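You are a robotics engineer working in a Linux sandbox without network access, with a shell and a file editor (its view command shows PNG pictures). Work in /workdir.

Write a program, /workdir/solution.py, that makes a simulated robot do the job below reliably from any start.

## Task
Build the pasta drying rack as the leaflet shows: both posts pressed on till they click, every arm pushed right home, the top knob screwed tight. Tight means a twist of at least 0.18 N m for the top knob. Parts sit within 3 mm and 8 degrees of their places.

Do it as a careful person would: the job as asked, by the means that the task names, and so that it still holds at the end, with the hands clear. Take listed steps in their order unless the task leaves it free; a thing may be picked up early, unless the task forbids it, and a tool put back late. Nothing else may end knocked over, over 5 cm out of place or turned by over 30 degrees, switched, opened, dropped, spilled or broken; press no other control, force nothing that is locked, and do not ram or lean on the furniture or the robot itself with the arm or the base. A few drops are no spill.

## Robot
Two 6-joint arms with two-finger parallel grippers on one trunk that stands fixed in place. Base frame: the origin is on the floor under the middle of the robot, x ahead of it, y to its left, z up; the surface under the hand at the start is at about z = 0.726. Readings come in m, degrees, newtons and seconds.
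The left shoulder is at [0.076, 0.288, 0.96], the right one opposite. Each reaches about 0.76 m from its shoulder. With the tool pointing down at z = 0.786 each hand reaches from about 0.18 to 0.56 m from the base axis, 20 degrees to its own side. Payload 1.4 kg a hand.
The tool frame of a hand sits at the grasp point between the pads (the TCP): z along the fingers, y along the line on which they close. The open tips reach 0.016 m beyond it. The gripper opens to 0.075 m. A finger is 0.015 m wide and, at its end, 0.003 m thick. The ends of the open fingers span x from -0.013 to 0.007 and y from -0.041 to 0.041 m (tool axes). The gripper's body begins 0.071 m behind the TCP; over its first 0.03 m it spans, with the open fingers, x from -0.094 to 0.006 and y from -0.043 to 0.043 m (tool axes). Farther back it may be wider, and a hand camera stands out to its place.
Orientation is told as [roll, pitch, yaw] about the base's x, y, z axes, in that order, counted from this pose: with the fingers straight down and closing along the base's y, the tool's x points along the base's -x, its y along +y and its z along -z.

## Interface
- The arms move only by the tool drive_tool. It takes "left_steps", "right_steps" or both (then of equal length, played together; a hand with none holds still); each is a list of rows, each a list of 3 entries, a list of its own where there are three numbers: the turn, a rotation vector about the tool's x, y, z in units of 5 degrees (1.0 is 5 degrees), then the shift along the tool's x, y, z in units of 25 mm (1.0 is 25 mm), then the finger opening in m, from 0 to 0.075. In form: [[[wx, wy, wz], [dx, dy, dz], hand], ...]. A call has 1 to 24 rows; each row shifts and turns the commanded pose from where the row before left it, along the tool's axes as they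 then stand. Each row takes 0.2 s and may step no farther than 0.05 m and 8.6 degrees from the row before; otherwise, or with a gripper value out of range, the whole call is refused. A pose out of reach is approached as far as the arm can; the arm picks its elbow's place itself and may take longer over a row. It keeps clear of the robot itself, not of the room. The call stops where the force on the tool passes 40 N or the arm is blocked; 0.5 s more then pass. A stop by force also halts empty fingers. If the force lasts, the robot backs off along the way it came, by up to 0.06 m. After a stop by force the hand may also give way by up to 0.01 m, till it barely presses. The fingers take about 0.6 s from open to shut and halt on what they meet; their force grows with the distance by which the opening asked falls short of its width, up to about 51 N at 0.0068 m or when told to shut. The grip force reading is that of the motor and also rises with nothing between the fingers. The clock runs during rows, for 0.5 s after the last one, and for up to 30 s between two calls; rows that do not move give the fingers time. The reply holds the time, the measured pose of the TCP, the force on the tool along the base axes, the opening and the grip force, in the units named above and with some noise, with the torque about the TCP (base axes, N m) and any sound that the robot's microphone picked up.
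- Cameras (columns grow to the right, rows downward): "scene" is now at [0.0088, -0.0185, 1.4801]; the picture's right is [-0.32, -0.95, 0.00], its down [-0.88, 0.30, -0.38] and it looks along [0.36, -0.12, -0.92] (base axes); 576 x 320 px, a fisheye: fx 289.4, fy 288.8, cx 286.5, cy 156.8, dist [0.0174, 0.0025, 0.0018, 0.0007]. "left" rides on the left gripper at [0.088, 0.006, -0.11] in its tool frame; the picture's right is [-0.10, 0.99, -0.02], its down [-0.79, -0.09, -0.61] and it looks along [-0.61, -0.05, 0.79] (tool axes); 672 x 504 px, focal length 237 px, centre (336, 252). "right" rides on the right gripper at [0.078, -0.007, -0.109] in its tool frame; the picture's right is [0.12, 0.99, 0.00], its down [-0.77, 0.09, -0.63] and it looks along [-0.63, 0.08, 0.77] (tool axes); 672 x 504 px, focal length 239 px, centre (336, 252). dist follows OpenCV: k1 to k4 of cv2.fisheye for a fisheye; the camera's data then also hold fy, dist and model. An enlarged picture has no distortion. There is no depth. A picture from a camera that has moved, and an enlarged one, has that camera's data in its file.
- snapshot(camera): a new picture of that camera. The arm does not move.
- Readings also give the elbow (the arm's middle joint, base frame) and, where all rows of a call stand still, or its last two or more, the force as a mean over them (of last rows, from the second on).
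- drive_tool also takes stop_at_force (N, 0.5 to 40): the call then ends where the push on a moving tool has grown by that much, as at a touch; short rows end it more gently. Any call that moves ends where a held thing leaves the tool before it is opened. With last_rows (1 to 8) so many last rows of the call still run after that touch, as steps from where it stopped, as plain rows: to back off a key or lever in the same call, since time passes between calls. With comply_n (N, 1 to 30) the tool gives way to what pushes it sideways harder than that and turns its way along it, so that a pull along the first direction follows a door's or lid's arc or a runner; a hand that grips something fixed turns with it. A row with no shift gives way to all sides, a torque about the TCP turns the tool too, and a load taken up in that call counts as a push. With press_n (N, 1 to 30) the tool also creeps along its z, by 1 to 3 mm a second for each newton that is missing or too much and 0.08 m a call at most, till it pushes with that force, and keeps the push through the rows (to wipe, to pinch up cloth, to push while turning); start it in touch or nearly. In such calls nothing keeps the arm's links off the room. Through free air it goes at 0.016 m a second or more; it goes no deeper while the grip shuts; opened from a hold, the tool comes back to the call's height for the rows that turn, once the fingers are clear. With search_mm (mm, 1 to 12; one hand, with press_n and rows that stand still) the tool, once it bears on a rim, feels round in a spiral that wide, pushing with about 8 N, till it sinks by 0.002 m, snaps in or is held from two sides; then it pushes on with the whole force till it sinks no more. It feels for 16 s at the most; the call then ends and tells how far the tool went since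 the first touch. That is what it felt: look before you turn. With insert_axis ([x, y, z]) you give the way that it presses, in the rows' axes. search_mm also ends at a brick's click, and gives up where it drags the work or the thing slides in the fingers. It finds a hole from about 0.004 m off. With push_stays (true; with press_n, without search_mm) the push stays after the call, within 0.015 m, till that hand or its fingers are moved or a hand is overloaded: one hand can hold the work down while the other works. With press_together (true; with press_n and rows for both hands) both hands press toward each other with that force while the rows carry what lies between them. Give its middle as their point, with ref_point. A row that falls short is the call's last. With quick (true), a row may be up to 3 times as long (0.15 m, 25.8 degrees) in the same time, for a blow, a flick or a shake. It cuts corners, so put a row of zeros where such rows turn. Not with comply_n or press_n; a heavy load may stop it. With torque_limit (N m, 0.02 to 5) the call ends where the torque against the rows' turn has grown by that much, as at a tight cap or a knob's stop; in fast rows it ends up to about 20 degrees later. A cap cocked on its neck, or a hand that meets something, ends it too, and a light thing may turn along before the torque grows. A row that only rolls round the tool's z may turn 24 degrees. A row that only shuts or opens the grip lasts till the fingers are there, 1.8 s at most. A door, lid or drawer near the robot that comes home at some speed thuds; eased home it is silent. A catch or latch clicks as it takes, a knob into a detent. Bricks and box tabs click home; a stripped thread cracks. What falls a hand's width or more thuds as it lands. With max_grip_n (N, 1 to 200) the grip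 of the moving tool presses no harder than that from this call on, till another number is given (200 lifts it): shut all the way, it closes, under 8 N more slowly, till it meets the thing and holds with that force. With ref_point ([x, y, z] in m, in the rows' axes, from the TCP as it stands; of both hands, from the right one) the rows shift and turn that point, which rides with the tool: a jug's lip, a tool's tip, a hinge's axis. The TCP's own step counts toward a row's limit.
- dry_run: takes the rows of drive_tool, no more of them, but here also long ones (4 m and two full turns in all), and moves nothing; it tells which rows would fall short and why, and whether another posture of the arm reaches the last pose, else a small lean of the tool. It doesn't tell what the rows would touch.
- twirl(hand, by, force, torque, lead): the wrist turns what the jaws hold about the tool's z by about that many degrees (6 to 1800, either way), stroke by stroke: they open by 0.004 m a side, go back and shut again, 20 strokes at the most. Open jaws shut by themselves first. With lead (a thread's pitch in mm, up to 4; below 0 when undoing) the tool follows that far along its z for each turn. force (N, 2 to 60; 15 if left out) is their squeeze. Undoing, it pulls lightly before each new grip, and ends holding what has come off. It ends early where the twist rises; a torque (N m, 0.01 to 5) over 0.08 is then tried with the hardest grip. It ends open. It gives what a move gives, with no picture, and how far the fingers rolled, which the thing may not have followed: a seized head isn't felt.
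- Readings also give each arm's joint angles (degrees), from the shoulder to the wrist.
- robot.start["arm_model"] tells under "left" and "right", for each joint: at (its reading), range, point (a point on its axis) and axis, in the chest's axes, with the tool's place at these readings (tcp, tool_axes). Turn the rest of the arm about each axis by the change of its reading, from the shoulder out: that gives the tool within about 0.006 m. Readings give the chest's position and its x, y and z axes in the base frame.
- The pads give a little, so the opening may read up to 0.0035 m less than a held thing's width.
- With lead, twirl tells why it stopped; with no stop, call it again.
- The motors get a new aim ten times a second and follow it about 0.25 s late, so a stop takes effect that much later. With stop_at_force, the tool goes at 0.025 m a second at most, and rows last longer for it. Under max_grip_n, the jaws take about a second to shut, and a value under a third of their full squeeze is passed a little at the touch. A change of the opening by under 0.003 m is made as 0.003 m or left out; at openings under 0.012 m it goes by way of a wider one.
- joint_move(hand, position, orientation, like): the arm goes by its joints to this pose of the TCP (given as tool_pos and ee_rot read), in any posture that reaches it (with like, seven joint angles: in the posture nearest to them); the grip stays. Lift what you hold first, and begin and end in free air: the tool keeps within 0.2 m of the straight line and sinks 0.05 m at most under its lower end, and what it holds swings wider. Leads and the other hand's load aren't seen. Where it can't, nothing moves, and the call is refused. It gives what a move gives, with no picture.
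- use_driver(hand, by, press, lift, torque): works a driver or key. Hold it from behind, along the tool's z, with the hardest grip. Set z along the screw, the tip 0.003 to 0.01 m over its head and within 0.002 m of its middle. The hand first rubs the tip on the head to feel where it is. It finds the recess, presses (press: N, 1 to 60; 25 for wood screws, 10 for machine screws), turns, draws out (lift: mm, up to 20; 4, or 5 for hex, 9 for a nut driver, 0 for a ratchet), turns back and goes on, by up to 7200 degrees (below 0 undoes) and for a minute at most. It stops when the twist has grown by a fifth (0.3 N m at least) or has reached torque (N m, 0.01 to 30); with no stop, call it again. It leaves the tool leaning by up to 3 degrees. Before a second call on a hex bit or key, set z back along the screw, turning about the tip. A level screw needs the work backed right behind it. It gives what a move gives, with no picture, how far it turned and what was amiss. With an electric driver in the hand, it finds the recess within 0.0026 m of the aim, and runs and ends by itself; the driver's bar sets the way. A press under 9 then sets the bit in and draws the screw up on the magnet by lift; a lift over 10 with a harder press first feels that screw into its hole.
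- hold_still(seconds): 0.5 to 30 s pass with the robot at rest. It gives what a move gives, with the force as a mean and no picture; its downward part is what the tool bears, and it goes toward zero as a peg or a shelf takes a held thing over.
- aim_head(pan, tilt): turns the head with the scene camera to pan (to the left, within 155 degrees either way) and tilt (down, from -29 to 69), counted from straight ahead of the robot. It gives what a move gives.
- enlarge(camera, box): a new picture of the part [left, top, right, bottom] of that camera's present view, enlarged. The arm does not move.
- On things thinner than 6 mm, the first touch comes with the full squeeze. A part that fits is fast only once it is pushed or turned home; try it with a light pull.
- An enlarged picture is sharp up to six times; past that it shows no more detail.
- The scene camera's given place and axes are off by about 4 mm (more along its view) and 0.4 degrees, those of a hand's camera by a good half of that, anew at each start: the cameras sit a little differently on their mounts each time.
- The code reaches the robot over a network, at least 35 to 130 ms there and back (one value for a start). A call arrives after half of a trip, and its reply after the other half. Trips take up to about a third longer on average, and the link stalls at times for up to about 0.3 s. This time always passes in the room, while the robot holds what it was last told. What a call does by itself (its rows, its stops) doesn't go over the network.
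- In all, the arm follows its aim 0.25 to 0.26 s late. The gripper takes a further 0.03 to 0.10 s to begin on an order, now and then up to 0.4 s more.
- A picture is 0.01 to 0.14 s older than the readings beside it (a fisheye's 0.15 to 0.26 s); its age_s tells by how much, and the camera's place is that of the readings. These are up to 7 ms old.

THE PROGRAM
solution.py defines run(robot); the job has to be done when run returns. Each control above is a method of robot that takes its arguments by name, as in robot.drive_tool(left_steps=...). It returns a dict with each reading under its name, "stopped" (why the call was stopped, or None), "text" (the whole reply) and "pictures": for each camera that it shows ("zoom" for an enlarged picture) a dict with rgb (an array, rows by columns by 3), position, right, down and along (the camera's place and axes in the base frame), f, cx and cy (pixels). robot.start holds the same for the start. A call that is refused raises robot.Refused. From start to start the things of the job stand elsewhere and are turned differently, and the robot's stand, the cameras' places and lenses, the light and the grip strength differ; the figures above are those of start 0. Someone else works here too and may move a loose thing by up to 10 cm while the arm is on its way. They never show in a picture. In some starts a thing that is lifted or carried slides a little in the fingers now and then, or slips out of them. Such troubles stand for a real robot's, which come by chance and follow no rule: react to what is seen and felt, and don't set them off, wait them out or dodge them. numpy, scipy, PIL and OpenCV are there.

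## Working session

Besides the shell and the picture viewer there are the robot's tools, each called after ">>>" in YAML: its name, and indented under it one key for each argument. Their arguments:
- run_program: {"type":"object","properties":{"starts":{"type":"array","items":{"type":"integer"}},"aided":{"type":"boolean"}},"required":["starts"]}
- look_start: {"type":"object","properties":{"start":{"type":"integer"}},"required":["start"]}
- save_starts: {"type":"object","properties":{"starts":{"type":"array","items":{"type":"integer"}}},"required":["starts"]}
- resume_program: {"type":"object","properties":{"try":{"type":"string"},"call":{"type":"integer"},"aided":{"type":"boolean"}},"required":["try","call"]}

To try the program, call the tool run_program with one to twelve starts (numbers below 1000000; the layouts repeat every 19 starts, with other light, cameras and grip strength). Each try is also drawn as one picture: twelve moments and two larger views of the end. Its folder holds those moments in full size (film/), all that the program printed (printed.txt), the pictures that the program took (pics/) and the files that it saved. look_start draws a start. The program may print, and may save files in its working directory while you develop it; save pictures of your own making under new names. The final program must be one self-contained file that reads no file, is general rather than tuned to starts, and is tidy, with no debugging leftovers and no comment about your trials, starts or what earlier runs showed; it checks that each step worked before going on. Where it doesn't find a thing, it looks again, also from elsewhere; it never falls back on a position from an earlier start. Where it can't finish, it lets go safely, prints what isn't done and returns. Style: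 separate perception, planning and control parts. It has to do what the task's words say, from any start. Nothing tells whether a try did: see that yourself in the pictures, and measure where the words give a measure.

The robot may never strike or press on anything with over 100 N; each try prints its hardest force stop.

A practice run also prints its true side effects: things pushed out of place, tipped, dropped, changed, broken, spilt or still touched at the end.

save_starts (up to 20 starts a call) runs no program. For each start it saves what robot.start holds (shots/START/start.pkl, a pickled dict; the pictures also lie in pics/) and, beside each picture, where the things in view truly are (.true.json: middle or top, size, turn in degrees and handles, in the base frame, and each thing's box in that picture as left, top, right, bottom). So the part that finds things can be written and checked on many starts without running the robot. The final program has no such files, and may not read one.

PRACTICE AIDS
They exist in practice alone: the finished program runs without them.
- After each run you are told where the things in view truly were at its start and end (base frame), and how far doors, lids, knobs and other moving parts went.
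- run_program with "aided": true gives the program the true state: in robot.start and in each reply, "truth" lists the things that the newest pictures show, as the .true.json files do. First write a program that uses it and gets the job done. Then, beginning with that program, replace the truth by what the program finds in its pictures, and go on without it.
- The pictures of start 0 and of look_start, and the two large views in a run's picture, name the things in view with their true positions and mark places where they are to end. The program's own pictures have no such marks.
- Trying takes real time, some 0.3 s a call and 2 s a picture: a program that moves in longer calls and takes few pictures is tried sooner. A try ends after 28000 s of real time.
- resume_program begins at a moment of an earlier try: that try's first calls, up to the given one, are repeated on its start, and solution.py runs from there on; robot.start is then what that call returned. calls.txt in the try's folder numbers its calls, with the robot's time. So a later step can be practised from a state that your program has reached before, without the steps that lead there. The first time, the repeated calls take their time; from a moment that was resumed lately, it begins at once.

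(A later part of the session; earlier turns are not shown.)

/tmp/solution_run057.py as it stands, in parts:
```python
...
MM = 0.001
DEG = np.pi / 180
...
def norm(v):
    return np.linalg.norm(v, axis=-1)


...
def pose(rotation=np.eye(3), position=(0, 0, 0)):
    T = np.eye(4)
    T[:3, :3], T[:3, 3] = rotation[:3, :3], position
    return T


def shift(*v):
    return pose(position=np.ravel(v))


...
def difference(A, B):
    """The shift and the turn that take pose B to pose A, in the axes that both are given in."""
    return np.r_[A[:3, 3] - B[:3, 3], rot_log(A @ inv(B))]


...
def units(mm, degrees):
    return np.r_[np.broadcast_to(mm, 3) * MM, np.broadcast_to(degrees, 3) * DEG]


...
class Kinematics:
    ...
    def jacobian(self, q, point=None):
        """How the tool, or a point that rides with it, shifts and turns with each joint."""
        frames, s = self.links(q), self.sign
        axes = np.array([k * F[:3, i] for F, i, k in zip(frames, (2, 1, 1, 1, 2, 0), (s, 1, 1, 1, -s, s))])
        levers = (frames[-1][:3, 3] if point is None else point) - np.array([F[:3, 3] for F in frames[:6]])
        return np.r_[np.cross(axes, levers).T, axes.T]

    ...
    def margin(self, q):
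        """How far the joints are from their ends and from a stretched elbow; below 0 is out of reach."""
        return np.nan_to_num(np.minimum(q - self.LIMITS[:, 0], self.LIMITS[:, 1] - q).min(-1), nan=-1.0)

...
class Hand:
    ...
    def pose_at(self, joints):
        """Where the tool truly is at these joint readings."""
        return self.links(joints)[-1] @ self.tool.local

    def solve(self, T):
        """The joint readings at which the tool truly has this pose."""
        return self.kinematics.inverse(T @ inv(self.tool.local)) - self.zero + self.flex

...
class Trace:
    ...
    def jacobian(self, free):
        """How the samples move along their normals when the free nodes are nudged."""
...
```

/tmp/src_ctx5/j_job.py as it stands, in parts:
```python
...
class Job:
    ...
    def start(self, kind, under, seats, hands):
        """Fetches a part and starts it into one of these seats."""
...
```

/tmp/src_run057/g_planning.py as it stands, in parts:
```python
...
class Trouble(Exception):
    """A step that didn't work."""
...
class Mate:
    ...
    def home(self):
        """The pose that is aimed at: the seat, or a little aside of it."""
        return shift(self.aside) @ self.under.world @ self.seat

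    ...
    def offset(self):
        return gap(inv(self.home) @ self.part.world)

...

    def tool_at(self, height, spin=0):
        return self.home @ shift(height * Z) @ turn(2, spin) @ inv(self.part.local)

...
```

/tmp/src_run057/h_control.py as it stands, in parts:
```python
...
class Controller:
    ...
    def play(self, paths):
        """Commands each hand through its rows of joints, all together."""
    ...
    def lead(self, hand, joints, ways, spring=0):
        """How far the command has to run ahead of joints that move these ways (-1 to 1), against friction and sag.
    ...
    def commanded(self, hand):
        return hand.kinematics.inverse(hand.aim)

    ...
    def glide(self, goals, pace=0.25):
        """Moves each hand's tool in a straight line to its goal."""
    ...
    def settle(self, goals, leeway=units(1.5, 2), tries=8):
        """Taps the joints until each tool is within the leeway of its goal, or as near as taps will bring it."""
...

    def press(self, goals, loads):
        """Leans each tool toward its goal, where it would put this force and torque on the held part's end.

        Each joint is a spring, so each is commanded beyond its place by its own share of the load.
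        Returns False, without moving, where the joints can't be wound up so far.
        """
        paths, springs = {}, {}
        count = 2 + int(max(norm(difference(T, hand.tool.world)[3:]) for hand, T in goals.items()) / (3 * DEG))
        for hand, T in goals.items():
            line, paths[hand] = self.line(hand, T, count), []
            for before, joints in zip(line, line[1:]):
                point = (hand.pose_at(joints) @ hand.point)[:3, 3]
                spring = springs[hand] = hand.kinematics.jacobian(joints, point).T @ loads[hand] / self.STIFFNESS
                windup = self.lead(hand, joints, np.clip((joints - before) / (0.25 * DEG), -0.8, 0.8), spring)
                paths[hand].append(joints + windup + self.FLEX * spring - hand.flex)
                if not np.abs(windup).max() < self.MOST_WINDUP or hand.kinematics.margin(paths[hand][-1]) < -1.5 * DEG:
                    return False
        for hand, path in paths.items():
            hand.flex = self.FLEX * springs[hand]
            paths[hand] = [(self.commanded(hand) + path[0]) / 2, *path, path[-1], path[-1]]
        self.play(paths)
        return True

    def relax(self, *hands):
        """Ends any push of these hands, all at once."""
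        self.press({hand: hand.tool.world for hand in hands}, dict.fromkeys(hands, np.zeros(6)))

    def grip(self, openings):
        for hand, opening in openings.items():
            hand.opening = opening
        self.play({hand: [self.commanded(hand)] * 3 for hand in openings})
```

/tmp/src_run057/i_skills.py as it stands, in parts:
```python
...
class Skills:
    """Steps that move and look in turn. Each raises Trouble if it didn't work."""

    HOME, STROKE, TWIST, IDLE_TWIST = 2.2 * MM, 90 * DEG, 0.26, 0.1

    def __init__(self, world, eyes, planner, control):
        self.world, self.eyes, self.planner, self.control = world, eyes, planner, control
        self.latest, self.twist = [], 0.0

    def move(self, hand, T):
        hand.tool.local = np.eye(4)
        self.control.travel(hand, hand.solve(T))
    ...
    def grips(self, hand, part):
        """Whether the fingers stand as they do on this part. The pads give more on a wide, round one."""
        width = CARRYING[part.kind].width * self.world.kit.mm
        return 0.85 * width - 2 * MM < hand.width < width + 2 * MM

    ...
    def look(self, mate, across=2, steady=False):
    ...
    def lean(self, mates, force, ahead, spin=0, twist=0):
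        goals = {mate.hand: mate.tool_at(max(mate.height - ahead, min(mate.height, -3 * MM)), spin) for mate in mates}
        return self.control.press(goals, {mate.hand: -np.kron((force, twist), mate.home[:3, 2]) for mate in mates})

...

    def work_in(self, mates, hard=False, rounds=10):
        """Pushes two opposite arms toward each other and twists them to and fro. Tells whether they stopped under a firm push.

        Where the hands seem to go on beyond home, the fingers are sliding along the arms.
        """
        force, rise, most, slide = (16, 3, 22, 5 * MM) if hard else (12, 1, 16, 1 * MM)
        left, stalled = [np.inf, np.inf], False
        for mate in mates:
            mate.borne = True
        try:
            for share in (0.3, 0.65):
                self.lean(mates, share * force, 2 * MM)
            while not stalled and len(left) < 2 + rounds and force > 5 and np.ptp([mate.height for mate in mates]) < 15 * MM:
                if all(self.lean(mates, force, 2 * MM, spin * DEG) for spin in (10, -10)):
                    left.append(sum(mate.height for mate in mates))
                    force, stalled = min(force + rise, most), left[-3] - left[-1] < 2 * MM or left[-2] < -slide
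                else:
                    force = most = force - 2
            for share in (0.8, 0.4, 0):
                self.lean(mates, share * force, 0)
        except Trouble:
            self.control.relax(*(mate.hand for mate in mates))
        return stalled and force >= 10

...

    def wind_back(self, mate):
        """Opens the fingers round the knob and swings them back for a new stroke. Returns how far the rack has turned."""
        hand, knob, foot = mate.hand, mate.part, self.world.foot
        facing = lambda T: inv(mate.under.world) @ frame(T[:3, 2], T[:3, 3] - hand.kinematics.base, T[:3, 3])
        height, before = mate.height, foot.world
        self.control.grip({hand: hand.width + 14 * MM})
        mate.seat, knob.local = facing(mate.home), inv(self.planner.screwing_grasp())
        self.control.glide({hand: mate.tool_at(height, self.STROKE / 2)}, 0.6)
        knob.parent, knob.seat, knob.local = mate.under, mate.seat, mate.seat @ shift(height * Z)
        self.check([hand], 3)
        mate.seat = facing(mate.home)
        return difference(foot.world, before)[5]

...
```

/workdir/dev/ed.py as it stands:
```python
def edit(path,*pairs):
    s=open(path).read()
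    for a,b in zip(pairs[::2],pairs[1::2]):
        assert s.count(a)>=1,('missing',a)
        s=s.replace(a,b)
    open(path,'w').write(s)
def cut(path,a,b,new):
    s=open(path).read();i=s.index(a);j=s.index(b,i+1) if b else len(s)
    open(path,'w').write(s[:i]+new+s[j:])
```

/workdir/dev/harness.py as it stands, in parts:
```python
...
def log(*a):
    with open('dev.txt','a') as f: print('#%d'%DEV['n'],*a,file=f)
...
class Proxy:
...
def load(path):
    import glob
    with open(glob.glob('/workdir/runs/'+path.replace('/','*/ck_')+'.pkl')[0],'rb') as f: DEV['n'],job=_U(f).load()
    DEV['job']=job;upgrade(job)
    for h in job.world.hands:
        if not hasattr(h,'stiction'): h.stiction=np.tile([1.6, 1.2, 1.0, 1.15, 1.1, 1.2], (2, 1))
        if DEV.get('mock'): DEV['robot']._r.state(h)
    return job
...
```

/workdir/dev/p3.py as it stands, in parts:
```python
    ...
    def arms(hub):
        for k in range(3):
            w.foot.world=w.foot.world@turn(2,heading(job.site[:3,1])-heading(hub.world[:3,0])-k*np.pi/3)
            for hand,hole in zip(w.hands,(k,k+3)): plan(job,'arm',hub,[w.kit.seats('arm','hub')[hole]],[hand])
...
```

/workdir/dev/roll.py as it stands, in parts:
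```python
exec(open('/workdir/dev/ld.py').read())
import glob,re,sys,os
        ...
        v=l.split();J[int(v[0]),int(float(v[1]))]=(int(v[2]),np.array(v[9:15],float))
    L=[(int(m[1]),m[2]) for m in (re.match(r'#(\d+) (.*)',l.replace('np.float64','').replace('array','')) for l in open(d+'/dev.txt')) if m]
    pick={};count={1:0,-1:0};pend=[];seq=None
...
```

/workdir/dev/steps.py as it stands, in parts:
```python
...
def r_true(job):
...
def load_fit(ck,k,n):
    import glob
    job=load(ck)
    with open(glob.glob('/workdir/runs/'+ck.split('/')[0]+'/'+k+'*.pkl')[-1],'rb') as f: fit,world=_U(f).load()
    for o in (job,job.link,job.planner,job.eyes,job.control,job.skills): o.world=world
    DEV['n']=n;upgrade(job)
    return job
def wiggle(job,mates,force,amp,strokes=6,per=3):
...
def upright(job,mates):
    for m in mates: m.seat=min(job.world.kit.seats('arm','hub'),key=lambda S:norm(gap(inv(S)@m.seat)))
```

```bash
cd /workdir && sed -n 1,309p src/f_eyes.py | grep -n "def " ; awk '/def in_hand/,0' src/f_eyes.py
```

```text
13:    def __init__(self, link, world):
18:    def _enlarge(self, name, camera, middle, size):
28:    def shoot(self, hand, points, border=10 * MM):
39:    def aim(self, pan):
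43:    def tiles(self):
49:    def find_board(self, pictures):
58:    def first_survey(self):
75:    def missing(self):
79:    def complete(self, survey):
84:    def resurvey(self):
101:    def _find_seated(self, pictures):
111:    def find_rack(self, pictures):
124:    def _find_turn(self, pictures, most=28):
136:    def sight(self, hand, tries=1):
156:    def calibrate(self, tiles, sights):
169:        def moved(T, x):
173:        def misfit(x):
192:    def _play(self, part, across):
203:    def _hands_play(self):
206:    def _fit(self, pictures, parts, across, steady=(), first=True):
222:    def _rephase(self, pictures, part):
228:    def locate(self, hand, part, unsure=1):
243:    def _needed(self, part, start):
247:    def in_hand(self, hand, anew=False):
269:    def mating(self, mate, across=2, steady=False):
283:    def _slide(self, pictures, part):
289:    def rack(self, hands=(), across=2):
    def in_hand(self, hand, anew=False):
        """Finds how the held part sits in the fingers, also after it has slid. Tells whether it was seen.

        The hand's camera hardly sees a tilt between the fingers, so the head helps to choose among the guesses.
        """
        part, blockers = hand.held, self.world.bodies()
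        pictures, start = [self.shoot(hand, part.corners, 15 * MM)], part.local
        unsure = lambda _: spread((2, 0.7, 2), (1.5, 3, 1.5), inv(part.local))
        share = best_fit(pictures, part, [part.world], unsure, blockers)
        if share < 0.85 or anew:
            slips = itertools.product((0, -10, 10, -20, 20), ((0, 0), (0, 5), (0, -5), (-8, 0), (8, 0), (-16, 0), (16, 0)))
            guesses = [hand.tool.world @ shift(drop * MM * Z) @ turn(1, tilt * DEG) @ start @ shift(slide * MM * Z)
                       for tilt, (slide, drop) in slips]
            both = pictures + [self.shoot(None, part.corners, 30 * MM)]
            best_fit(both, part, guesses, unsure, blockers, favour=0.07, also=self._hands_play())
            share = best_fit(pictures, part, [part.world], lambda _: self._play(part, 0), blockers, False)
        log("in hand", part.kind, "%.2f" % share, mm(inv(start) @ part.local))
        if share < self._needed(part, start):
            part.local = start
            return False
        return True

    def mating(self, mate, across=2, steady=False):
        """Measures a held part against its seat. Tells whether both were seen, and neither picture speaks against that."""
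        world, part, start = self.world, mate.part, mate.part.local
        axis = place(mate.home, np.outer((mate.entry - 0.05, mate.entry + 0.04), Z))
        pictures = [self.shoot(mate.hand, axis, 28 * MM), self.shoot(None, np.r_[axis, part.corners], 25 * MM)]
        fit = self._fit(pictures, world.rack + [part], across, [mate.hand.tool, part] * steady)
        log("look", sup(fit, world.rack, [part]), (mate.offset / units(1, 1)).round(1), "doubt %.2f" % (fit.doubt(part, mate.under, part.world[:3, 3]) / MM), (world.foot.middle / MM).round(1))
        views = [fit.support(bodies, picture) for bodies in (world.rack, [part]) for picture in pictures]
        if (fit.support([part])[0] < self._needed(part, start) or fit.support(world.rack)[0] < self.ENOUGH
                or any(share < 0.5 and count > 25 for share, count in views)):
            fit.undo()
            return False
        return True

    def _slide(self, pictures, part):
        """Finds how deep a part sits in its seat, where it may have sunk by itself. Returns the share of edges that agree."""
        home, entry = part.parent.world @ part.seat, part.kit.entry(part.kind, part.parent.kind)
        guesses = [part.world] + [home @ shift(height * Z) for height in np.arange(0, entry, 4 * MM)]
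        return best_fit(pictures, part, guesses, lambda _: 4 * self._play(part, 0), self.world.bodies(), favour=0.1)

    def rack(self, hands=(), across=2):
        """Looks at the whole rack from the head and from these hands. Tells whether all of it is there."""
        rack = self.world.rack
        points = np.vstack([part.corners for part in rack])
        top = points[points[:, 2] > points[:, 2].max() - 0.06]
        pictures = [self.shoot(hand, top) for hand in hands] + [self.shoot(None, points)]
        fit = self._fit(pictures, rack, across)
        doubtful = [part for part in rack if part.parent and not part.home and fit.denies(part, 0.75)]
        if doubtful:
            fit.undo()
            self._fit(pictures, [part for part in rack if part not in doubtful], across)
            for part in doubtful:
                self._slide(pictures, part)
            fit = self._fit(pictures, rack, across)
        log("rack", sup(fit, rack), (self.world.foot.middle / MM).round(1), *[p.kind[:3] + "%.1f" % (p.offset[2] / MM) + ("" if p.home else "(%.2f,%.2f,%d)" % (fit.certainty(p), *fit.support([p], rims=True))) for p in rack if p.parent])
        for part in rack:
            part.gauged = fit.gauges(part)
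        if fit.support()[0] < self.ENOUGH or any(fit.denies(part, 0.5) for part in doubtful):
            fit.undo()
            return False
        return True
```

```bash
cd /workdir && grep -n -B14 -A3 "deepened" runs/054_start250/dev.txt | grep -v " tap " | sed 's/np.float64//g;s/array//g;s/  */ /g;s/\[ /[/g' | cut -c1-200 | head -60; ls runs/054_start250 | head -5; cat dev/ed.py
```

```text
160-#268 lean 0.0 True [1. 0.4 10.5 -0. -0.2 0. ] [2.81 -1.42 0.21]
161-#269 lean 0 True [0.5 1.4 11.5 0.1 -0.2 0.1] [3.13 0.28 -0.33]
162-#271 look 0.92(513)/0.95(525) 0.94(51)/1.00(30) [0.9 0.6 11. -0. -0.1 0.2] doubt 0.38 [343.3 -74.7 750.2]
163-#272 lean 3.5999999999999996 True [0.9 1.5 8.2 0.6 -0.1 0. ] [1.2 -0. 9.6 -0.2 -0.3 0.2] [5.76 2.06 1.71] [-0.24 -5.13 -0.76]
164-#273 lean 7.800000000000001 True [1.2 2. 7.9 0.2 -0.3 0.3] [1.1 0.5 9.3 -0. -0.3 0.2] [2.37 10.23 2.63] [-1.66 -11.07 -0.24]
165-#274 lean 12 True [1.7 1.2 7. 0.2 -0.1 9.4] [1.8 -1.8 7.3 -0.3 -0.2 9.4] [-5.89 13.67 -2.61] [3.98 -13.69 1.82]
166-#275 lean 12 True [1.4 1. 3.7 0.5 -0.1 -10. ] [2.3 -3.6 5.8 -0.7 -0.3 -10.3] [7.08 9.37 2.12] [-7.37 -10.52 -0.93]
167-#276 lean 10.4 True [1.6 2. 3.9 0.8 -0.2 -0.6] [2.2 -1.8 5.3 0.5 -0.4 -1.4] [-5.55 11.49 -2.61] [4.64 -10.36 1.24]
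168-#277 lean 5.2 True [1.3 1.3 3.8 0.4 -0.2 -0.3] [1.1 -1.3 5.1 0.3 -0.1 -1. ] [-5.3 6.48 -3.19] [3.77 -3.84 0.37]
169-#278 lean 0 True [0.9 -1.3 4.8 0. -0.2 -0.4] [0.9 -0.5 5.9 0.4 -0.1 -0.9] [-1.84 0.4 -2.31] [3.3 0.07 -0.32]
170-#280 look 0.93(528)/0.95(529) 0.78(48)/1.00(27) [1.4 0.3 5.4 -1.3 -0.5 -1.3] doubt 0.72 [343.2 -75.4 750.2]
173-#287 in hand arm 0.73 [-4.7 -0.7 11.7 -0.1 2. -0.2]
174:#287 deepened 11.3
175-#288 lean 3.5999999999999996 True [1.5 1.8 6.2 -0.3 -0.3 0.1] [-3.1 -1.8 13.8 -0.1 0.4 -0.2] [-5.3 5.39 -2.6 ] [4.44 -5.07 1.49]
176-#289 lean 7.800000000000001 True [1.7 2.9 6.5 0. -0.4 0.3] [-2.4 -2.3 13.3 -0.2 0.3 -0.3] [-4.56 10.66 -1.54] [-0.09 -11.71 4.39]
177-#290 lean 12 True [2.1 2.7 6.7 0.1 -0. 10.2] [-2.8 -1.9 10.2 -0.4 0.2 9.7] [-5.93 14.3 -2.44] [3.09 -14.12 3.1 ]
--
231-#370 creep [0.5 0.8 12.5 0.2 -0.4 0.1]
232-#371 lean 0.0 True [0.6 0.1 10.5 0. -0.4 0.1] [1.04 -1.26 0.69]
233-#372 lean 0 True [0.7 1.1 11.8 0.3 -0.4 0.1] [2.04 -0.09 1.06]
234-#374 look 0.93(556)/0.94(632) 0.96(51)/0.97(30) [1.1 -0. 12. -0. -0.4 -0.1] doubt 0.33 [342.6 -76.6 749.7]
235-#375 lean 3.5999999999999996 True [-0.5 2.8 8.2 0.3 -0. 0.3] [0.3 -1.2 9.4 -0.2 -0. -0. ] [0.31 4.34 -0.72] [3.53 -4.59 1.44]
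236-#376 lean 7.800000000000001 True [0.9 3. 8. 0.1 -0.3 0.4] [1.5 -1.4 8.7 -0.1 -0.3 -0.2] [-3.11 13.09 -0.81] [-4.88 -10.74 -0.74]
237-#377 lean 12 True [0.9 1.6 6.6 0.2 0.1 9.8] [1.9 -2.8 7.3 -0.4 -0.4 9.5] [-5.17 14.1 -2.26] [1.77 -14.01 2.53]
238-#378 lean 12 True [0.9 1.4 3.3 0.5 0.1 -9.7] [1.8 -3.9 5.9 -0.8 -0.2 -9.9] [8.1 9.07 2.39] [-7.99 -9.81 -1.63]
239-#379 lean 10.4 True [1.2 1.9 3.5 0.6 -0.1 -0.3] [2. -3.2 5.1 -0. -0.1 -1.1] [-4.91 12.5 -2. ] [3.15 -11.01 1.84]
240-#380 lean 5.2 True [0.8 1.4 3.4 0.5 -0.1 -0.2] [1.3 -2.2 5.1 -0. -0. -0.9] [-5.22 7.04 -3.29] [-0.28 -3.63 -1.09]
241-#381 lean 0 True [0.8 -0.7 4.3 0. -0.1 -0.3] [0.7 -1.3 5.3 0.1 0. -0.8] [-3.18 1.38 -2.24] [1.43 0.35 -1.86]
242-#383 look 0.94(589)/0.94(631) 0.93(48)/0.96(28) [1.2 0.1 5.9 -2.5 -0.2 -1. ] doubt 0.71 [342. -76.8 749.7]
244-#389 in hand arm 0.85 [-0.2 -0.2 -17.3 -0.1 -0.9 -0. ]
245:#389 deepened 10.8
246-#390 lean 3.5999999999999996 True [0.9 1.1 2.4 0.2 -0.3 -0.1] [0.6 -1.7 -11.3 -0.2 -0.1 -0.5] [-5.79 5.46 -1.93] [4. -3.71 2.07]
247-#391 lean 7.800000000000001 True [0.4 1.9 1.4 0.2 -0.2 0.1] [0.9 -1.7 -11.1 -0.2 -0.2 -0.4] [-2.29 11.18 -1.21] [1.93 -8.08 0.91]
248-#392 lean 12 True [0.4 2.1 0.9 0.4 -0.2 10.1] [1.1 -1.7 -12. -0.2 0. 9.4] [-4.65 14.29 -1.84] [1.4 -13. 2.14]
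calls.txt
ck_cal.pkl
ck_end.pkl
ck_hub11.pkl
ck_hub3.pkl
def edit(path,*pairs):
    s=open(path).read()
    for a,b in zip(pairs[::2],pairs[1::2]):
        assert s.count(a)>=1,('missing',a)
        s=s.replace(a,b)
    open(path,'w').write(s)
def cut(path,a,b,new):
    s=open(path).read();i=s.index(a);j=s.index(b,i+1) if b else len(s)
    open(path,'w').write(s[:i]+new+s[j:])
```

```bash
cd /workdir && diff -rq src /tmp/src_run057; cat > /tmp/e1.py <<'EOF'
import sys;sys.path.insert(0,'/workdir/dev')
from ed import *
cut('src/h_control.py','    def press(self','    def relax(',
'''    def press(self, goals, loads):
        """Leans each tool toward its goal, where it would put its load on the held part's end. Tells whether it could."""
        count = 2 + int(max(norm(difference(T, hand.tool.world)[3:]) for hand, T in goals.items()) / (3 * DEG))
        return self.press_along({hand: self.line(hand, T, count) for hand, T in goals.items()}, loads)

    def press_along(self, lines, loads):
        """Takes each arm along its rows of joints, while it puts this force and torque on the held part's end.

        Each joint is a spring, so each is commanded beyond its place by its own share of the load.
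        Returns False, without moving, where the joints can't be wound up so far.
        """
        paths, springs = {hand: [] for hand in lines}, {}
        for hand, line in lines.items():
            for before, joints in zip(line, line[1:]):
                point = (hand.pose_at(joints) @ hand.point)[:3, 3]
                spring = springs[hand] = hand.kinematics.jacobian(joints, point).T @ loads[hand] / self.STIFFNESS
                windup = self.lead(hand, joints, np.clip((joints - before) / (0.25 * DEG), -0.8, 0.8), spring)
                paths[hand].append(joints + windup + self.FLEX * spring - hand.flex)
                if not np.abs(windup).max() < self.MOST_WINDUP or hand.kinematics.margin(paths[hand][-1]) < -1.5 * DEG:
                    return False
        for hand, path in paths.items():
            hand.flex = self.FLEX * springs[hand]
            paths[hand] = [(self.commanded(hand) + path[0]) / 2, *path, path[-1], path[-1]]
        self.play(paths)
        return True

''')
cut('src/i_skills.py','    def work_in(self','    def wind_back(',
'''    def wiggle(self, mates, force, swing=SWING):
        """Twists arms to and fro by this angle, while it pushes them in with this force, or pulls if that is negative."""
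        lines, loads = {}, {}
        for mate in mates:
            spins = np.interp(np.arange(1, 22) / 3, range(8), [mate.offset[5], *(swing, -swing) * 3, 0])
            poses = np.array([mate.tool_at(mate.deeper(2 * MM * (force > 0)), spin) for spin in spins])
            push = -force * mate.home[:3, 2]
            lines[mate.hand] = [mate.hand.joints, *mate.hand.solve(poses)]
            loads[mate.hand] = np.r_[push[:2], -abs(push[2]), 0, 0, 0]
        return self.control.press_along(lines, loads)

    def work_in(self, mates, hard=False, rounds=12):
        """Pushes two opposite arms toward each other, twisting them. Tells whether they stopped under a firm push.

        The twist is kept small, so that the arms don't roll in the fingers; it grows only while they hardly advance.
        Where the hands seem to go on beyond home, the fingers are sliding along the arms.
        """
        force, rise, most, slide = (16, 3, 22, 5 * MM) if hard else (12, 1, 16, 1 * MM)
        left, swing, stalled = [np.inf, np.inf], self.SWING, False
        for mate in mates:
            mate.borne = True
        try:
            for share in (0.3, 0.65, 0.9):
                self.lean(mates, share * force, 2 * MM)
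            while not stalled and len(left) < 2 + rounds and force > 5 and np.ptp([mate.height for mate in mates]) < 20 * MM:
                if self.wiggle(mates, force, swing):
                    left.append(sum(mate.height for mate in mates))
                    force, stalled = min(force + rise, most), left[-3] - left[-1] < 2 * MM or left[-2] < -slide
                    if left[-1] > 5 * MM and left[-2] - left[-1] < 2 * MM and swing < 8 * DEG:
                        swing, stalled = swing + 1.5 * DEG, False
                else:
                    force = most = force - 2
            for share in (0.8, 0.4, 0):
                self.lean(mates, share * force, 0)
        except Trouble:
            self.control.relax(*(mate.hand for mate in mates))
        return stalled and force >= 10

    def shift_grip(self, mate, T):
        """Lets go of an arm that its hole bears, and grips it again with the tool at this pose."""
        hand, stays = mate.hand, mate.part.world
        self.control.grip({hand: hand.width + 10 * MM})
        self.control.glide({hand: T})
        self.control.settle({hand: T}, tries=3)
        self.control.grip({hand: 0})
        mate.part.world = stays
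        if not self.grips(hand, mate.part):
            raise Trouble("the fingers missed the arm")

    def deepen_holds(self, mates):
        """Where only the finger tips hold a started arm, pushes the pair in till the holes bear it, and grips deeper."""
        shallow = [mate for mate in mates if mate.overreach < 4.5 * MM]
        if shallow:
            self.work_in(mates, rounds=1)
        for mate in shallow:
            self.look(mate, 4)
            if mate.depth > 6 * MM:
                self.shift_grip(mate, shift((9 * MM - mate.overreach) * mate.inward) @ mate.hand.tool.world)
                log("deepened", "%.1f" % (mate.overreach / MM))

    def roll(self, mate):
        """Turns an arm in its hole by 30 degrees, and ends with the hand as it stood."""
        grasp = mate.part.local
        self.lean([mate], 0, 0, 15 * DEG)
        self.shift_grip(mate, mate.tool_at(mate.height, -15 * DEG))
        mate.part.local = grasp
        self.lean([mate], 0, 0)

''')
edit('src/i_skills.py','HOME, STROKE, TWIST, IDLE_TWIST = 2.2 * MM, 90 * DEG, 0.26, 0.1','HOME, SWING, STROKE, TWIST, IDLE_TWIST = 2.2 * MM, 3.5 * DEG, 90 * DEG, 0.26, 0.1',
 'mate.tool_at(max(mate.height - ahead, min(mate.height, -3 * MM)), spin)','mate.tool_at(mate.deeper(ahead), spin)')
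edit('src/g_planning.py','''    def tool_at(self, height, spin=0):''','''    def deeper(self, step):
        """The height that lies this step farther in, but not much beyond home."""
        return max(self.height - step, min(self.height, -3 * MM))

    def tool_at(self, height, spin=0):''')
EOF
python /tmp/e1.py && cat >> dev/steps.py <<'EOF'
_wiggle=Skills.wiggle
def _logged_wiggle(s,mates,force,swing=Skills.SWING):
    done=_wiggle(s,mates,force,swing);r=s.control.link.reply
    log("wig", force, '%.1f'%(swing/DEG), done, 'sum %.1f'%(sum(m.height for m in mates)/MM),*[(m.offset / units(1, 1)).round(1) for m in mates], *[np.array(r.get(m.hand.name + "_mean force", r[m.hand.name + "_force"])) for m in mates]);return done
Skills.wiggle=_logged_wiggle
EOF
cat > dev/x16.py <<'EOF'
def tug2(job,mates,fs=(1,2,3,4,5),amp=3.5):
    s=job.skills;h0=sum(m.height for m in mates);log('TUG from %.1f'%(h0/MM));r0=np.array(r_true(job))
    for f in fs:
        s.wiggle(mates,-f,amp*DEG)
        if (np.array(r_true(job))-r0).max()>4: break
    s.lean(mates,0,0)
    for m in mates: s.look(m,4)
    r_true(job)
def run(robot):
    Proxy(robot)
    job=load_fit('054_start258/pair5','k0327',327) if robot.start.get('time_s',0)<650 else load('065_start258/entered')
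    w=job.world;s=job.skills
    mates=[h.mate for h in w.hands]
    upright(job,mates)
    log('stalled',s.work_in(mates))
    tug2(job,mates)
    for k in (1,1,1,0,0,0):
        s.lean(mates,4,2*MM);s.lean(mates,8,2*MM);s.wiggle(mates,12);s.lean(mates,6,0);s.lean(mates,0,0);r_true(job)
        log('ROLL',k);s.roll(mates[k])
        tug2(job,mates)
EOF
dev/mk dev/x16.py
```

```text
(no output)
```

>>> resume_program:
  try: "054_start258"
  call: 327
  aided: true

```text
start 258: the program ran to its end; ended at 878 s after 166 calls; force stops 0; side effects: rack arm1 is still touched; rack arm7 is still touched; picture: runs/075_start258/film.png
truly, at the start (base frame, m): rack foot middle [0.336, -0.074, 0.757], turned 144.0 degrees; six-sided hub middle [0.578, -0.024, 0.75], turned 126.0 degrees; drying arm middle [0.396, 0.072, 0.755], turned 171.0 degrees; drying arm middle [0.402, 0.112, 0.755], turned 171.0 degrees; drying arm middle [0.409, 0.152, 0.755], turned 171.0 degrees; drying arm middle [0.415, 0.192, 0.755], turned 171.0 degrees; drying arm middle [0.421, 0.233, 0.755], turned 171.0 degrees; drying arm middle [0.427, 0.273, 0.755], turned 171.0 degrees; six-sided hub middle [0.495, -0.377, 0.753], turned 27.0 degrees; drying arm middle [0.35, -0.235, 0.755], turned -9.0 degrees; drying arm middle [0.344, -0.275, 0.755], turned 171.0 degrees; drying arm middle [0.338, -0.315, 0.755], turned 171.0 degrees; drying arm middle [0.332, -0.356, 0.755], turned 171.0 degrees; drying arm middle [0.326, -0.396, 0.755], turned 171.0 degrees; drying arm middle [0.32, -0.436, 0.755], turned 171.0 degrees; long post middle [0.493, -0.1, 0.754], turned -9.0 degrees
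truly, at the end (base frame, m): rack foot middle [0.367, -0.01, 0.757], turned -154.0 degrees; six-sided hub middle [0.579, -0.024, 0.75], turned 125.0 degrees; drying arm middle [0.299, 0.04, 0.925], turned 143.0 degrees; drying arm middle [0.38, 0.078, 0.927], turned 81.0 degrees; drying arm middle [0.409, 0.152, 0.755], turned 171.0 degrees; drying arm middle [0.415, 0.193, 0.755], turned 171.0 degrees; drying arm middle [0.421, 0.233, 0.755], turned 171.0 degrees; drying arm middle [0.427, 0.273, 0.755], turned 171.0 degrees; six-sided hub middle [0.367, -0.01, 0.918], turned 143.0 degrees; drying arm middle [0.435, -0.06, 0.923], turned 144.0 degrees; drying arm middle [0.355, -0.095, 0.922], turned -99.0 degrees; drying arm middle [0.338, -0.315, 0.755], turned 171.0 degrees; drying arm middle [0.332, -0.355, 0.755], turned 171.0 degrees; drying arm middle [0.326, -0.396, 0.755], turned 171.0 degrees; drying arm middle [0.32, -0.436, 0.755], turned 171.0 degrees; long post middle [0.367, -0.01, 0.851], turned -37.0 degrees
```

```bash
cd /workdir && W=150 dev/lg 075_start258 | grep -v "lean [468]"
```

```text
#328 lean 3.5999999999999996 True [-0.5 -0.9 9.1 0.3 0.5 -0.5] [0.1 -1.5 9.2 -0.2 0.3 -0.1] [-5.67 5.19 -2.94] [-6.14 -3.87 -1.86]
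#329 lean 7.800000000000001 True [0.2 -0.5 8.3 -0.2 -0.2 -0. ] [0.6 -2.1 8.9 0.1 -0.6 -0.4] [-4.04 10.78 -2.46] [-6. -10.62 -1.94]
#330 lean 10.8 True [-0.5 -1.1 7.5 -0.3 -0.1 -0.2] [1. -2. 9.1 0.2 -0.5 -0.4] [-0.62 13.44 -0.83] [-2.65 -9.46 1.37]
#331 wig 12 3.5 True sum 4.0 [1. -2.5 2.9 -0.4 0.4 -0.3] [-0.6 -0.7 1.1 0. 0.8 -0.6] [-5.18 12.08 -3.45] [3.72 -9.7 2.36]
#332 wig 13 3.5 True sum -0.3 [1.2 -3. 2.9 -0.9 -0.1 -0.3] [-0.6 1.4 -3.2 0.4 0.4 -0.3] [-4.88 14.49 -2.86] [3.2 -11.63 3.19]
#333 wig 14 3.5 True sum -0.7 [2. -3.3 4.2 -0.8 -0.4 0.1] [-0.9 1.5 -4.9 0.6 0.2 -0.1] [-4.76 15.4 -2.94] [2.88 -12.91 3.88]
#334 wig 15 3.5 True sum -0.6 [1.9 -3.5 5.7 -0.9 -0.5 -0.3] [-0.5 1.9 -6.2 0.7 0.1 0.2] [-4.08 16.69 -2.84] [2.8 -14.04 3.95]
#335 lean 12.8 True [0.8 -2.3 7. -0.7 -0.3 -0.1] [-1. 0.3 -7.3 0.4 0.4 -0.1] [-0.04 10.9 -2.69] [-4.06 -13.53 -0.5 ]
#337 lean 0 True [0.8 -2.4 8.4 -0.5 -0.1 -0.2] [-1. 0.5 -8.6 0.1 0.2 0.1] [5.65 -3.29 1.2 ] [-4.27 -3.12 -0.69]
#337 stalled True
#337 TUG from -0.3
#338 R [83.5 84.9] roll [4, 5] z [0.923, 0.924] [0.352, -0.059, 0.918] 0
#339 wig -1 3.5 True sum 1.5 [1.7 -1.4 11.5 -0.3 -0.6 -0.3] [-1.2 0.5 -10.1 0.2 0.3 -0. ] [-6.08 1.61 -2.93] [5.72 1.4 1.94]
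#340 R [83.7 84.7] roll [5, 5] z [0.924, 0.924] [0.351, -0.057, 0.918] 1
#341 wig -2 3.5 True sum 2.7 [2. -0.5 14.4 -0. -0.5 -0.3] [-1.4 -0.2 -11.8 0.2 0.3 -0.1] [-7.16 0.73 -3.33] [5.42 2.63 1.9 ]
#342 R [84.5 84.7] roll [5, 5] z [0.924, 0.924] [0.351, -0.055, 0.918] 1
#343 wig -3 3.5 True sum 4.8 [2.3 -0.1 17.7 -0.1 -0.6 -0.1] [-1.3 0.4 -12.9 -0.1 0. -0.1] [-6.73 -0.53 -2.77] [5.88 3.28 2.21]
#344 R [85.7 84.7] roll [5, 5] z [0.924, 0.924] [0.351, -0.053, 0.918] 1
#345 wig -4 3.5 True sum 7.6 [2.5 0.6 21.5 -0.1 -0.6 0. ] [-1.4 0. -13.9 -0.1 -0. 0.1] [-7.24 -0.82 -2.61] [5.85 4.05 2.41]
#346 R [86.7 85.7] roll [5, 5] z [0.924, 0.924] [0.351, -0.051, 0.918] 0
#347 wig -5 3.5 True sum 11.2 [3. 1.2 25.6 -0. -1.1 0.2] [-1.3 -0.2 -14.4 -0.1 0. 0. ] [-7.51 -2.31 -2.52] [5.5 4.73 2.75]
#348 R [89.8 85.7] roll [5, 5] z [0.925, 0.924] [0.351, -0.05, 0.918] 1
#349 lean 0 True [0.9 -0.3 25.6 0.1 -0.4 -0.1] [-2.1 -0.1 -16.6 -0.3 0.4 0.2] [3.02 -3.54 0.13] [1.74 1.15 2.23]
#351 find turn [0.36 0.39 0.4 0.41 0.4 0.44 0.45 0.43 0.42 0.42 0.41 0.38 0.37 0.38 0.38]
#351 look 0.92(104)/0.95(652) 1.00(24)/1.00(46) [0.8 0.3 8.7 0.2 -0.1 0.1] doubt 1.63 [348.6 -42.1 756.4]
#353 look 0.93(115)/0.94(565) 0.99(23)/0.99(35) [1.4 0.2 1.8 0.1 -1.4 -0.5] doubt 0.39 [348.4 -42. 756.4]
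#354 R [89.8 85.7] roll [5, 5] z [0.925, 0.924] [0.352, -0.049, 0.919] 1
#357 wig 12 3.5 True sum 1.1 [2.6 -0.4 5.9 -0.6 -0.5 0.4] [0.1 0.1 -4.8 0.2 0.3 -0.1] [-5.03 12.86 -3.19] [3.83 -9.7 2.35]
#359 lean 0 True [1. -0.5 6.7 -0.1 0. 0.1] [-1.6 0.6 -5.8 0. 0.1 0.3] [5.17 -2.53 0.89] [-1.83 -1.45 0.47]
#360 R [84.5 84.5] roll [5, 4] z [0.925, 0.924] [0.354, -0.044, 0.919] 1
#360 ROLL 1
#361 lean 0 True [-1. 0.9 -6.6 0.4 -0.1 15. ] [4.24 1.29 2.32]
#365 lean 0 True [0.9 0.4 -7.3 0.1 -0. -0. ] [5.06 1.3 0.85]
#365 TUG from 0.1
#366 R [83.7 85.7] roll [5, 30] z [0.925, 0.924] [0.354, -0.043, 0.919] 1
#367 wig -1 3.5 True sum 8.1 [2.8 -0.5 13.3 -0.4 -1.1 0.4] [1.1 0.3 -5.2 0. -0.6 0.2] [-6.52 1.5 -3.4 ] [4.87 1.65 1.92]
#368 R [84.3 91.8] roll [6, 30] z [0.926, 0.924] [0.355, -0.039, 0.918] 1
#369 lean 0 True [1.9 -0.7 14.6 -0. -0.7 0.1] [0.4 1.6 -5.3 0.2 -0.1 0.1] [3.78 -3.5 0.45] [3.61 2.71 1.31]
#371 look 0.92(97)/0.94(642) 1.00(22)/0.99(42) [1.4 0.4 2.4 0.8 -1.1 -0.2] doubt 1.55 [351.9 -31. 756.3]
#373 look 0.90(109)/0.93(568) 0.90(22)/0.99(36) [1.2 -0.1 7.2 0.7 -0.7 0.3] doubt 0.38 [351.8 -31. 756.4]
#374 R [84.5 90.6] roll [6, 30] z [0.925, 0.924] [0.355, -0.038, 0.918] 1
#377 wig 12 3.5 True sum -0.4 [2.6 -0.5 0.6 -0.4 -0.6 0.4] [1.9 0.4 -0.9 0.3 -0.3 -0.3] [-5.35 13.38 -2.77] [4.17 -10.3 2.74]
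#379 lean 0 True [1.2 -1.7 2.6 -0.2 -0.4 0.1] [0.7 0.6 -1.3 0.1 -0.1 0. ] [5.54 -3.61 1.39] [1.53 0.38 -0.03]
#380 R [84.3 84.5] roll [5, 29] z [0.925, 0.923] [0.357, -0.038, 0.919] 1
#380 ROLL 1
#381 lean 0 True [1. 1. -1.3 0.5 -0.1 15. ] [4.52 2.01 1.34]
#385 lean 0 True [-0.7 0.6 -2.5 0.7 -0. -0.3] [5.43 1.59 1.82]
#385 TUG from -0.0
#386 R [84.3 84.7] roll [5, 58] z [0.925, 0.924] [0.357, -0.038, 0.918] 1
#387 wig -1 3.5 True sum 5.3 [2.4 -1. 7.3 -0.4 -0.9 -0. ] [-0.6 1.1 -2. 0.2 -0.1 0.1] [-6.31 1.88 -3.34] [4.93 1.84 3.16]
#388 R [84.2 90.6] roll [6, 58] z [0.926, 0.924] [0.358, -0.033, 0.918] 1
#389 lean 0 True [1.6 -0.9 8.5 -0.1 -0.8 -0.1] [-1. 1. -2.8 0.1 0.2 0. ] [1.62 -2.88 -0.87] [3.28 1.46 2.14]
#391 look 0.91(97)/0.94(629) 0.99(22)/1.00(42) [1.3 0.3 2.9 1.2 -0.8 -0.4] doubt 1.60 [354.6 -25.4 756.3]
#393 look 0.90(109)/0.93(571) 1.00(26)/0.98(40) [1.2 -0.1 5.8 2.1 -1.5 -0.2] doubt 0.35 [354.3 -25.5 756.4]
#394 R [84.3 90.4] roll [5, 58] z [0.926, 0.924] [0.358, -0.032, 0.919] 1
#397 wig 12 3.5 True sum 1.6 [2.5 -1.6 1.7 -0.6 -0.7 0.1] [-0.2 2.4 -0.1 0.2 0.3 0.3] [-5.56 12.77 -3.41] [3.88 -10.25 2.96]
#399 lean 0 True [1.7 -1.6 6.1 -0. -0.4 0.1] [-0.9 0.8 -3.1 -0. 0.3 0.5] [2.81 -2.7 -0.41] [-3.19 -2.92 -1.11]
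#400 R [84.2 84.9] roll [5, 61] z [0.925, 0.923] [0.359, -0.029, 0.919] 1
#400 ROLL 1
#401 lean 0 True [-1.3 1.2 -3.5 0.1 0.1 15.3] [4.03 0.87 2.63]
#405 lean 0 True [-0.2 0.3 -4.6 0.2 0.4 -0.3] [5.52 1.38 1.67]
#405 TUG from 2.1
#406 R [84. 84.2] roll [5, 89] z [0.925, 0.923] [0.36, -0.029, 0.919] 1
#407 wig -1 3.5 True sum 2.9 [2. -0.6 9.8 -0.1 -0.5 0.1] [-0.9 0.8 -6.9 -0. 0.5 0.1] [-6.67 0.7 -3.46] [5.12 2.1 1.57]
#408 R [85. 85.] roll [5, 90] z [0.926, 0.924] [0.36, -0.026, 0.919] 1
#409 wig -2 3.5 True sum 4.4 [3. 0. 12.7 0. -0.8 0.3] [0.1 1.1 -8.3 -0.1 0.4 -0.2] [-7.13 0.18 -3.42] [5.49 3.34 1.61]
#410 R [85.2 84.9] roll [6, 89] z [0.926, 0.923] [0.359, -0.024, 0.919] 1
#411 wig -3 3.5 True sum 6.8 [3.5 0.5 16. 0. -1. 0.4] [0.1 1.6 -9.2 -0.1 0.4 -0.1] [-7.3 -0.81 -3.6 ] [5.81 3.91 1.99]
#412 R [86.1 84.9] roll [6, 89] z [0.926, 0.923] [0.359, -0.022, 0.918] 1
#413 wig -4 3.5 True sum 9.5 [3.8 1. 19.6 -0. -1.1 0.1] [-0.2 1.8 -10.1 0. 0.3 0.2] [-6.8 -2.34 -3.15] [5.75 4.76 1.94]
#414 R [88.1 84.9] roll [6, 90] z [0.926, 0.923] [0.359, -0.021, 0.918] 1
#415 lean 0 True [2.5 0.2 19.4 0.1 -0.7 0. ] [-0.3 -0.1 -11.6 -0.1 0.4 -0. ] [-2.28 -1.72 -3.67] [0.08 -0.12 -0.29]
#417 look 0.93(98)/0.94(637) 1.00(23)/0.99(46) [1. 0.3 5.4 0.4 -0.7 0.3] doubt 1.49 [355.9 -13.3 756.4]
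#419 look 0.90(115)/0.93(569) 0.99(25)/0.99(35) [1.3 0.1 1.4 -0.5 -1.3 -0.5] doubt 0.39 [355.8 -13.3 756.4]
#420 R [88.1 85.8] roll [6, 90] z [0.926, 0.923] [0.359, -0.02, 0.919] 1
#423 wig 12 3.5 True sum -0.8 [2.1 -1. 2.5 -0.7 -0.5 0.4] [0.6 1.6 -3.4 0.3 0.3 -0. ] [-5.58 12.52 -2.95] [4.18 -10.12 3.02]
#425 lean 0 True [1.6 -1.9 4.6 -0.5 -0.4 0.2] [0.4 1.8 -4.1 0.1 0.1 0.4] [5.37 -2.3 0.96] [-1.26 -2.74 -1.22]
#426 R [84. 84.] roll [6, 91] z [0.925, 0.922] [0.362, -0.017, 0.918] 1
#426 ROLL 0
#427 lean 0 True [2.3 -0.5 6.1 0.3 -0.9 13.9] [-7.9 0.93 -2.52]
#433 lean 0 True [0.2 -0.9 8.7 0.3 -0.3 -0.7] [-6.38 1.64 -0.16]
#433 TUG from 4.3
#434 R [85. 84.] roll [28, 91] z [0.927, 0.922] [0.362, -0.017, 0.918] 1
#435 wig -1 3.5 True sum 10.1 [-0.1 -1.4 13.7 -0.4 -0.7 -0.1] [0.3 2. -3.6 0. 0. 0. ] [-5.67 1.85 -2.01] [5.21 1.82 2.16]
#436 R [90.1 85. ] roll [28, 90] z [0.928, 0.922] [0.362, -0.017, 0.918] 1
#437 lean 0 True [-0.6 -1.6 14.9 -0.2 -0.4 -0.2] [0.3 1.5 -4.1 0.1 0.1 0.1] [0.89 -1.84 0.66] [4.68 1.72 1.49]
#439 look 0.90(102)/0.94(628) 1.00(25)/1.00(48) [0.9 -0.2 10.5 -0.3 -1.8 -0.1] doubt 1.47 [358. -10.4 756.4]
#441 look 0.90(116)/0.93(578) 0.98(27)/0.99(31) [1.2 0.3 0.2 0.2 -0.6 0.2] doubt 0.39 [358.2 -10.1 756.5]
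#442 R [91.1 84. ] roll [28, 91] z [0.928, 0.922] [0.362, -0.017, 0.919] 1
#445 wig 12 3.5 True sum 1.7 [1.8 -0.7 6.7 -0.4 -0.5 0.5] [0.5 2.1 -5. 0. 0.1 0.4] [-5.45 11.68 -2.79] [4.25 -10.22 3.21]
#447 lean 0 True [0.7 -1.9 9.1 -0.3 -0.4 0.1] [-0.1 2.1 -5.8 0.2 0.3 0.2] [3.97 -2.19 -0.25] [0.5 -0.75 -0.04]
#448 R [84. 85.2] roll [28, 90] z [0.925, 0.922] [0.365, -0.011, 0.918] 1
#448 ROLL 0
#449 lean 0 True [1.6 -0.6 10.7 -0.1 -0.7 14.9] [-7.79 1.1 -3.37]
#455 lean 0 True [-0.3 -1.5 12.8 0.3 -0.7 -0.8] [-6.39 1.52 0.07]
#455 TUG from 6.8
#456 R [85.2 84. ] roll [58, 90] z [0.926, 0.922] [0.364, -0.011, 0.918] 1
#457 wig -1 3.5 True sum 12.0 [-1.5 -1.1 17.8 -0.6 -0.5 0. ] [-0. 2.3 -5.8 0.1 0.4 0.2] [-6.24 1.64 -2.14] [5.24 2.32 2.18]
#458 R [90.1 85. ] roll [60, 90] z [0.926, 0.922] [0.364, -0.011, 0.918] 1
#459 lean 0 True [-1.8 -1.4 19.1 -0.3 -0.2 -0.1] [0. 2.1 -6. 0.1 0.3 0.2] [-0.34 -1.1 1.24] [0.48 -1.44 -0.37]
#461 look 0.94(105)/0.93(635) 0.99(25)/1.00(51) [0.9 -0.2 12. -0.3 -1.6 -0.1] doubt 1.54 [360.5 -4. 756.5]
#463 look 0.91(119)/0.93(573) 0.99(27)/1.00(32) [1.2 0.3 0.3 0.3 -0.4 0.1] doubt 0.39 [360.4 -3.8 756.5]
#464 R [91.1 84. ] roll [60, 90] z [0.926, 0.922] [0.364, -0.011, 0.918] 1
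#467 wig 12 3.5 True sum 3.1 [-2.9 -2.5 4.9 -0.6 0.7 -0.2] [1. 3.8 -1.7 0.5 -0.4 0.3] [-5.04 11.59 -2.26] [3.76 -11.17 4.22]
#469 lean 0 True [-3.3 -2.1 4.4 -0.2 0.6 -0.1] [0.6 3.9 -1.3 0.4 -0.1 0.7] [4.16 0.49 2.3 ] [2.52 0.84 -0.46]
#470 R [84. 84.] roll [65, 90] z [0.926, 0.922] [0.368, -0.01, 0.918] 1
#470 ROLL 0
#471 lean 0 True [-2.6 -2.9 6.6 -0.3 -0. 14.4] [-6.89 1.82 -1.44]
#476 lean 0 True [-1.6 -2.9 7.7 0.3 -0.3 -1.1] [-6.12 0.97 -2.32]
#476 TUG from 6.5
#477 R [84.2 84. ] roll [92, 90] z [0.927, 0.922] [0.368, -0.01, 0.918] 1
#478 wig -1 3.5 True sum 6.6 [-1.7 -2.4 8.2 -0.1 0.3 -0.1] [0.7 3.7 -1.6 0.2 -0. 0.1] [-6.27 0.46 -2.52] [5.54 1.68 1.85]
#479 R [84.9 85. ] roll [93, 90] z [0.927, 0.922] [0.368, -0.01, 0.918] 1
#480 wig -2 3.5 True sum 8.0 [-1.5 -2.1 9.1 -0.1 0.1 -0.4] [0.8 4.3 -1.1 0.4 -0.1 0.7] [-6.38 -1.25 -2.55] [5.85 2.42 2.23]
#481 R [84.9 85. ] roll [92, 90] z [0.927, 0.922] [0.368, -0.01, 0.918] 1
#482 wig -3 3.5 True sum 9.9 [-1.1 -2. 10.4 -0.2 -0.1 -0.2] [0.8 4.2 -0.6 0.3 -0.1 0.5] [-6.82 -1.65 -2.21] [6.14 3.8 2.22]
#483 R [85.8 85. ] roll [92, 90] z [0.927, 0.922] [0.368, -0.01, 0.918] 1
#484 wig -4 3.5 True sum 12.3 [-1. -1.3 11.5 -0.2 -0.1 -0.1] [0.6 5.2 0.8 0.3 0. 0.8] [-6.65 -2.67 -2.7 ] [6.19 4.39 1.64]
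#485 R [87. 84.9] roll [92, 90] z [0.927, 0.922] [0.367, -0.01, 0.918] 1
#486 wig -5 3.5 True sum 15.4 [-0.7 -1. 13.8 -0.1 -0.4 0.2] [0.8 5.2 1.6 0.3 -0.1 0.8] [-7.2 -3.2 -2.02] [6.14 5.36 2.26]
#487 R [89. 85.8] roll [93, 90] z [0.928, 0.922] [0.367, -0.01, 0.918] 1
#488 lean 0 True [-2.2 -1.4 12.9 -0. -0. -0.1] [0.8 2.7 0. -0. 0. 0.6] [3.72 -3.43 0.96] [4.41 1.83 0.75]
#490 look 0.92(106)/0.93(625) 0.97(29)/1.00(50) [1.4 0.1 12.2 2.3 -2. -0.4] doubt 1.58 [363.3 -3.4 756.6]
#492 look 0.90(115)/0.93(580) 1.00(27)/1.00(30) [1.2 0.3 1.2 1.9 -0.3 0.6] doubt 0.39 [363.3 -3.2 756.6]
#493 R [89. 85.8] roll [92, 90] z [0.927, 0.922] [0.367, -0.01, 0.918] 1
```

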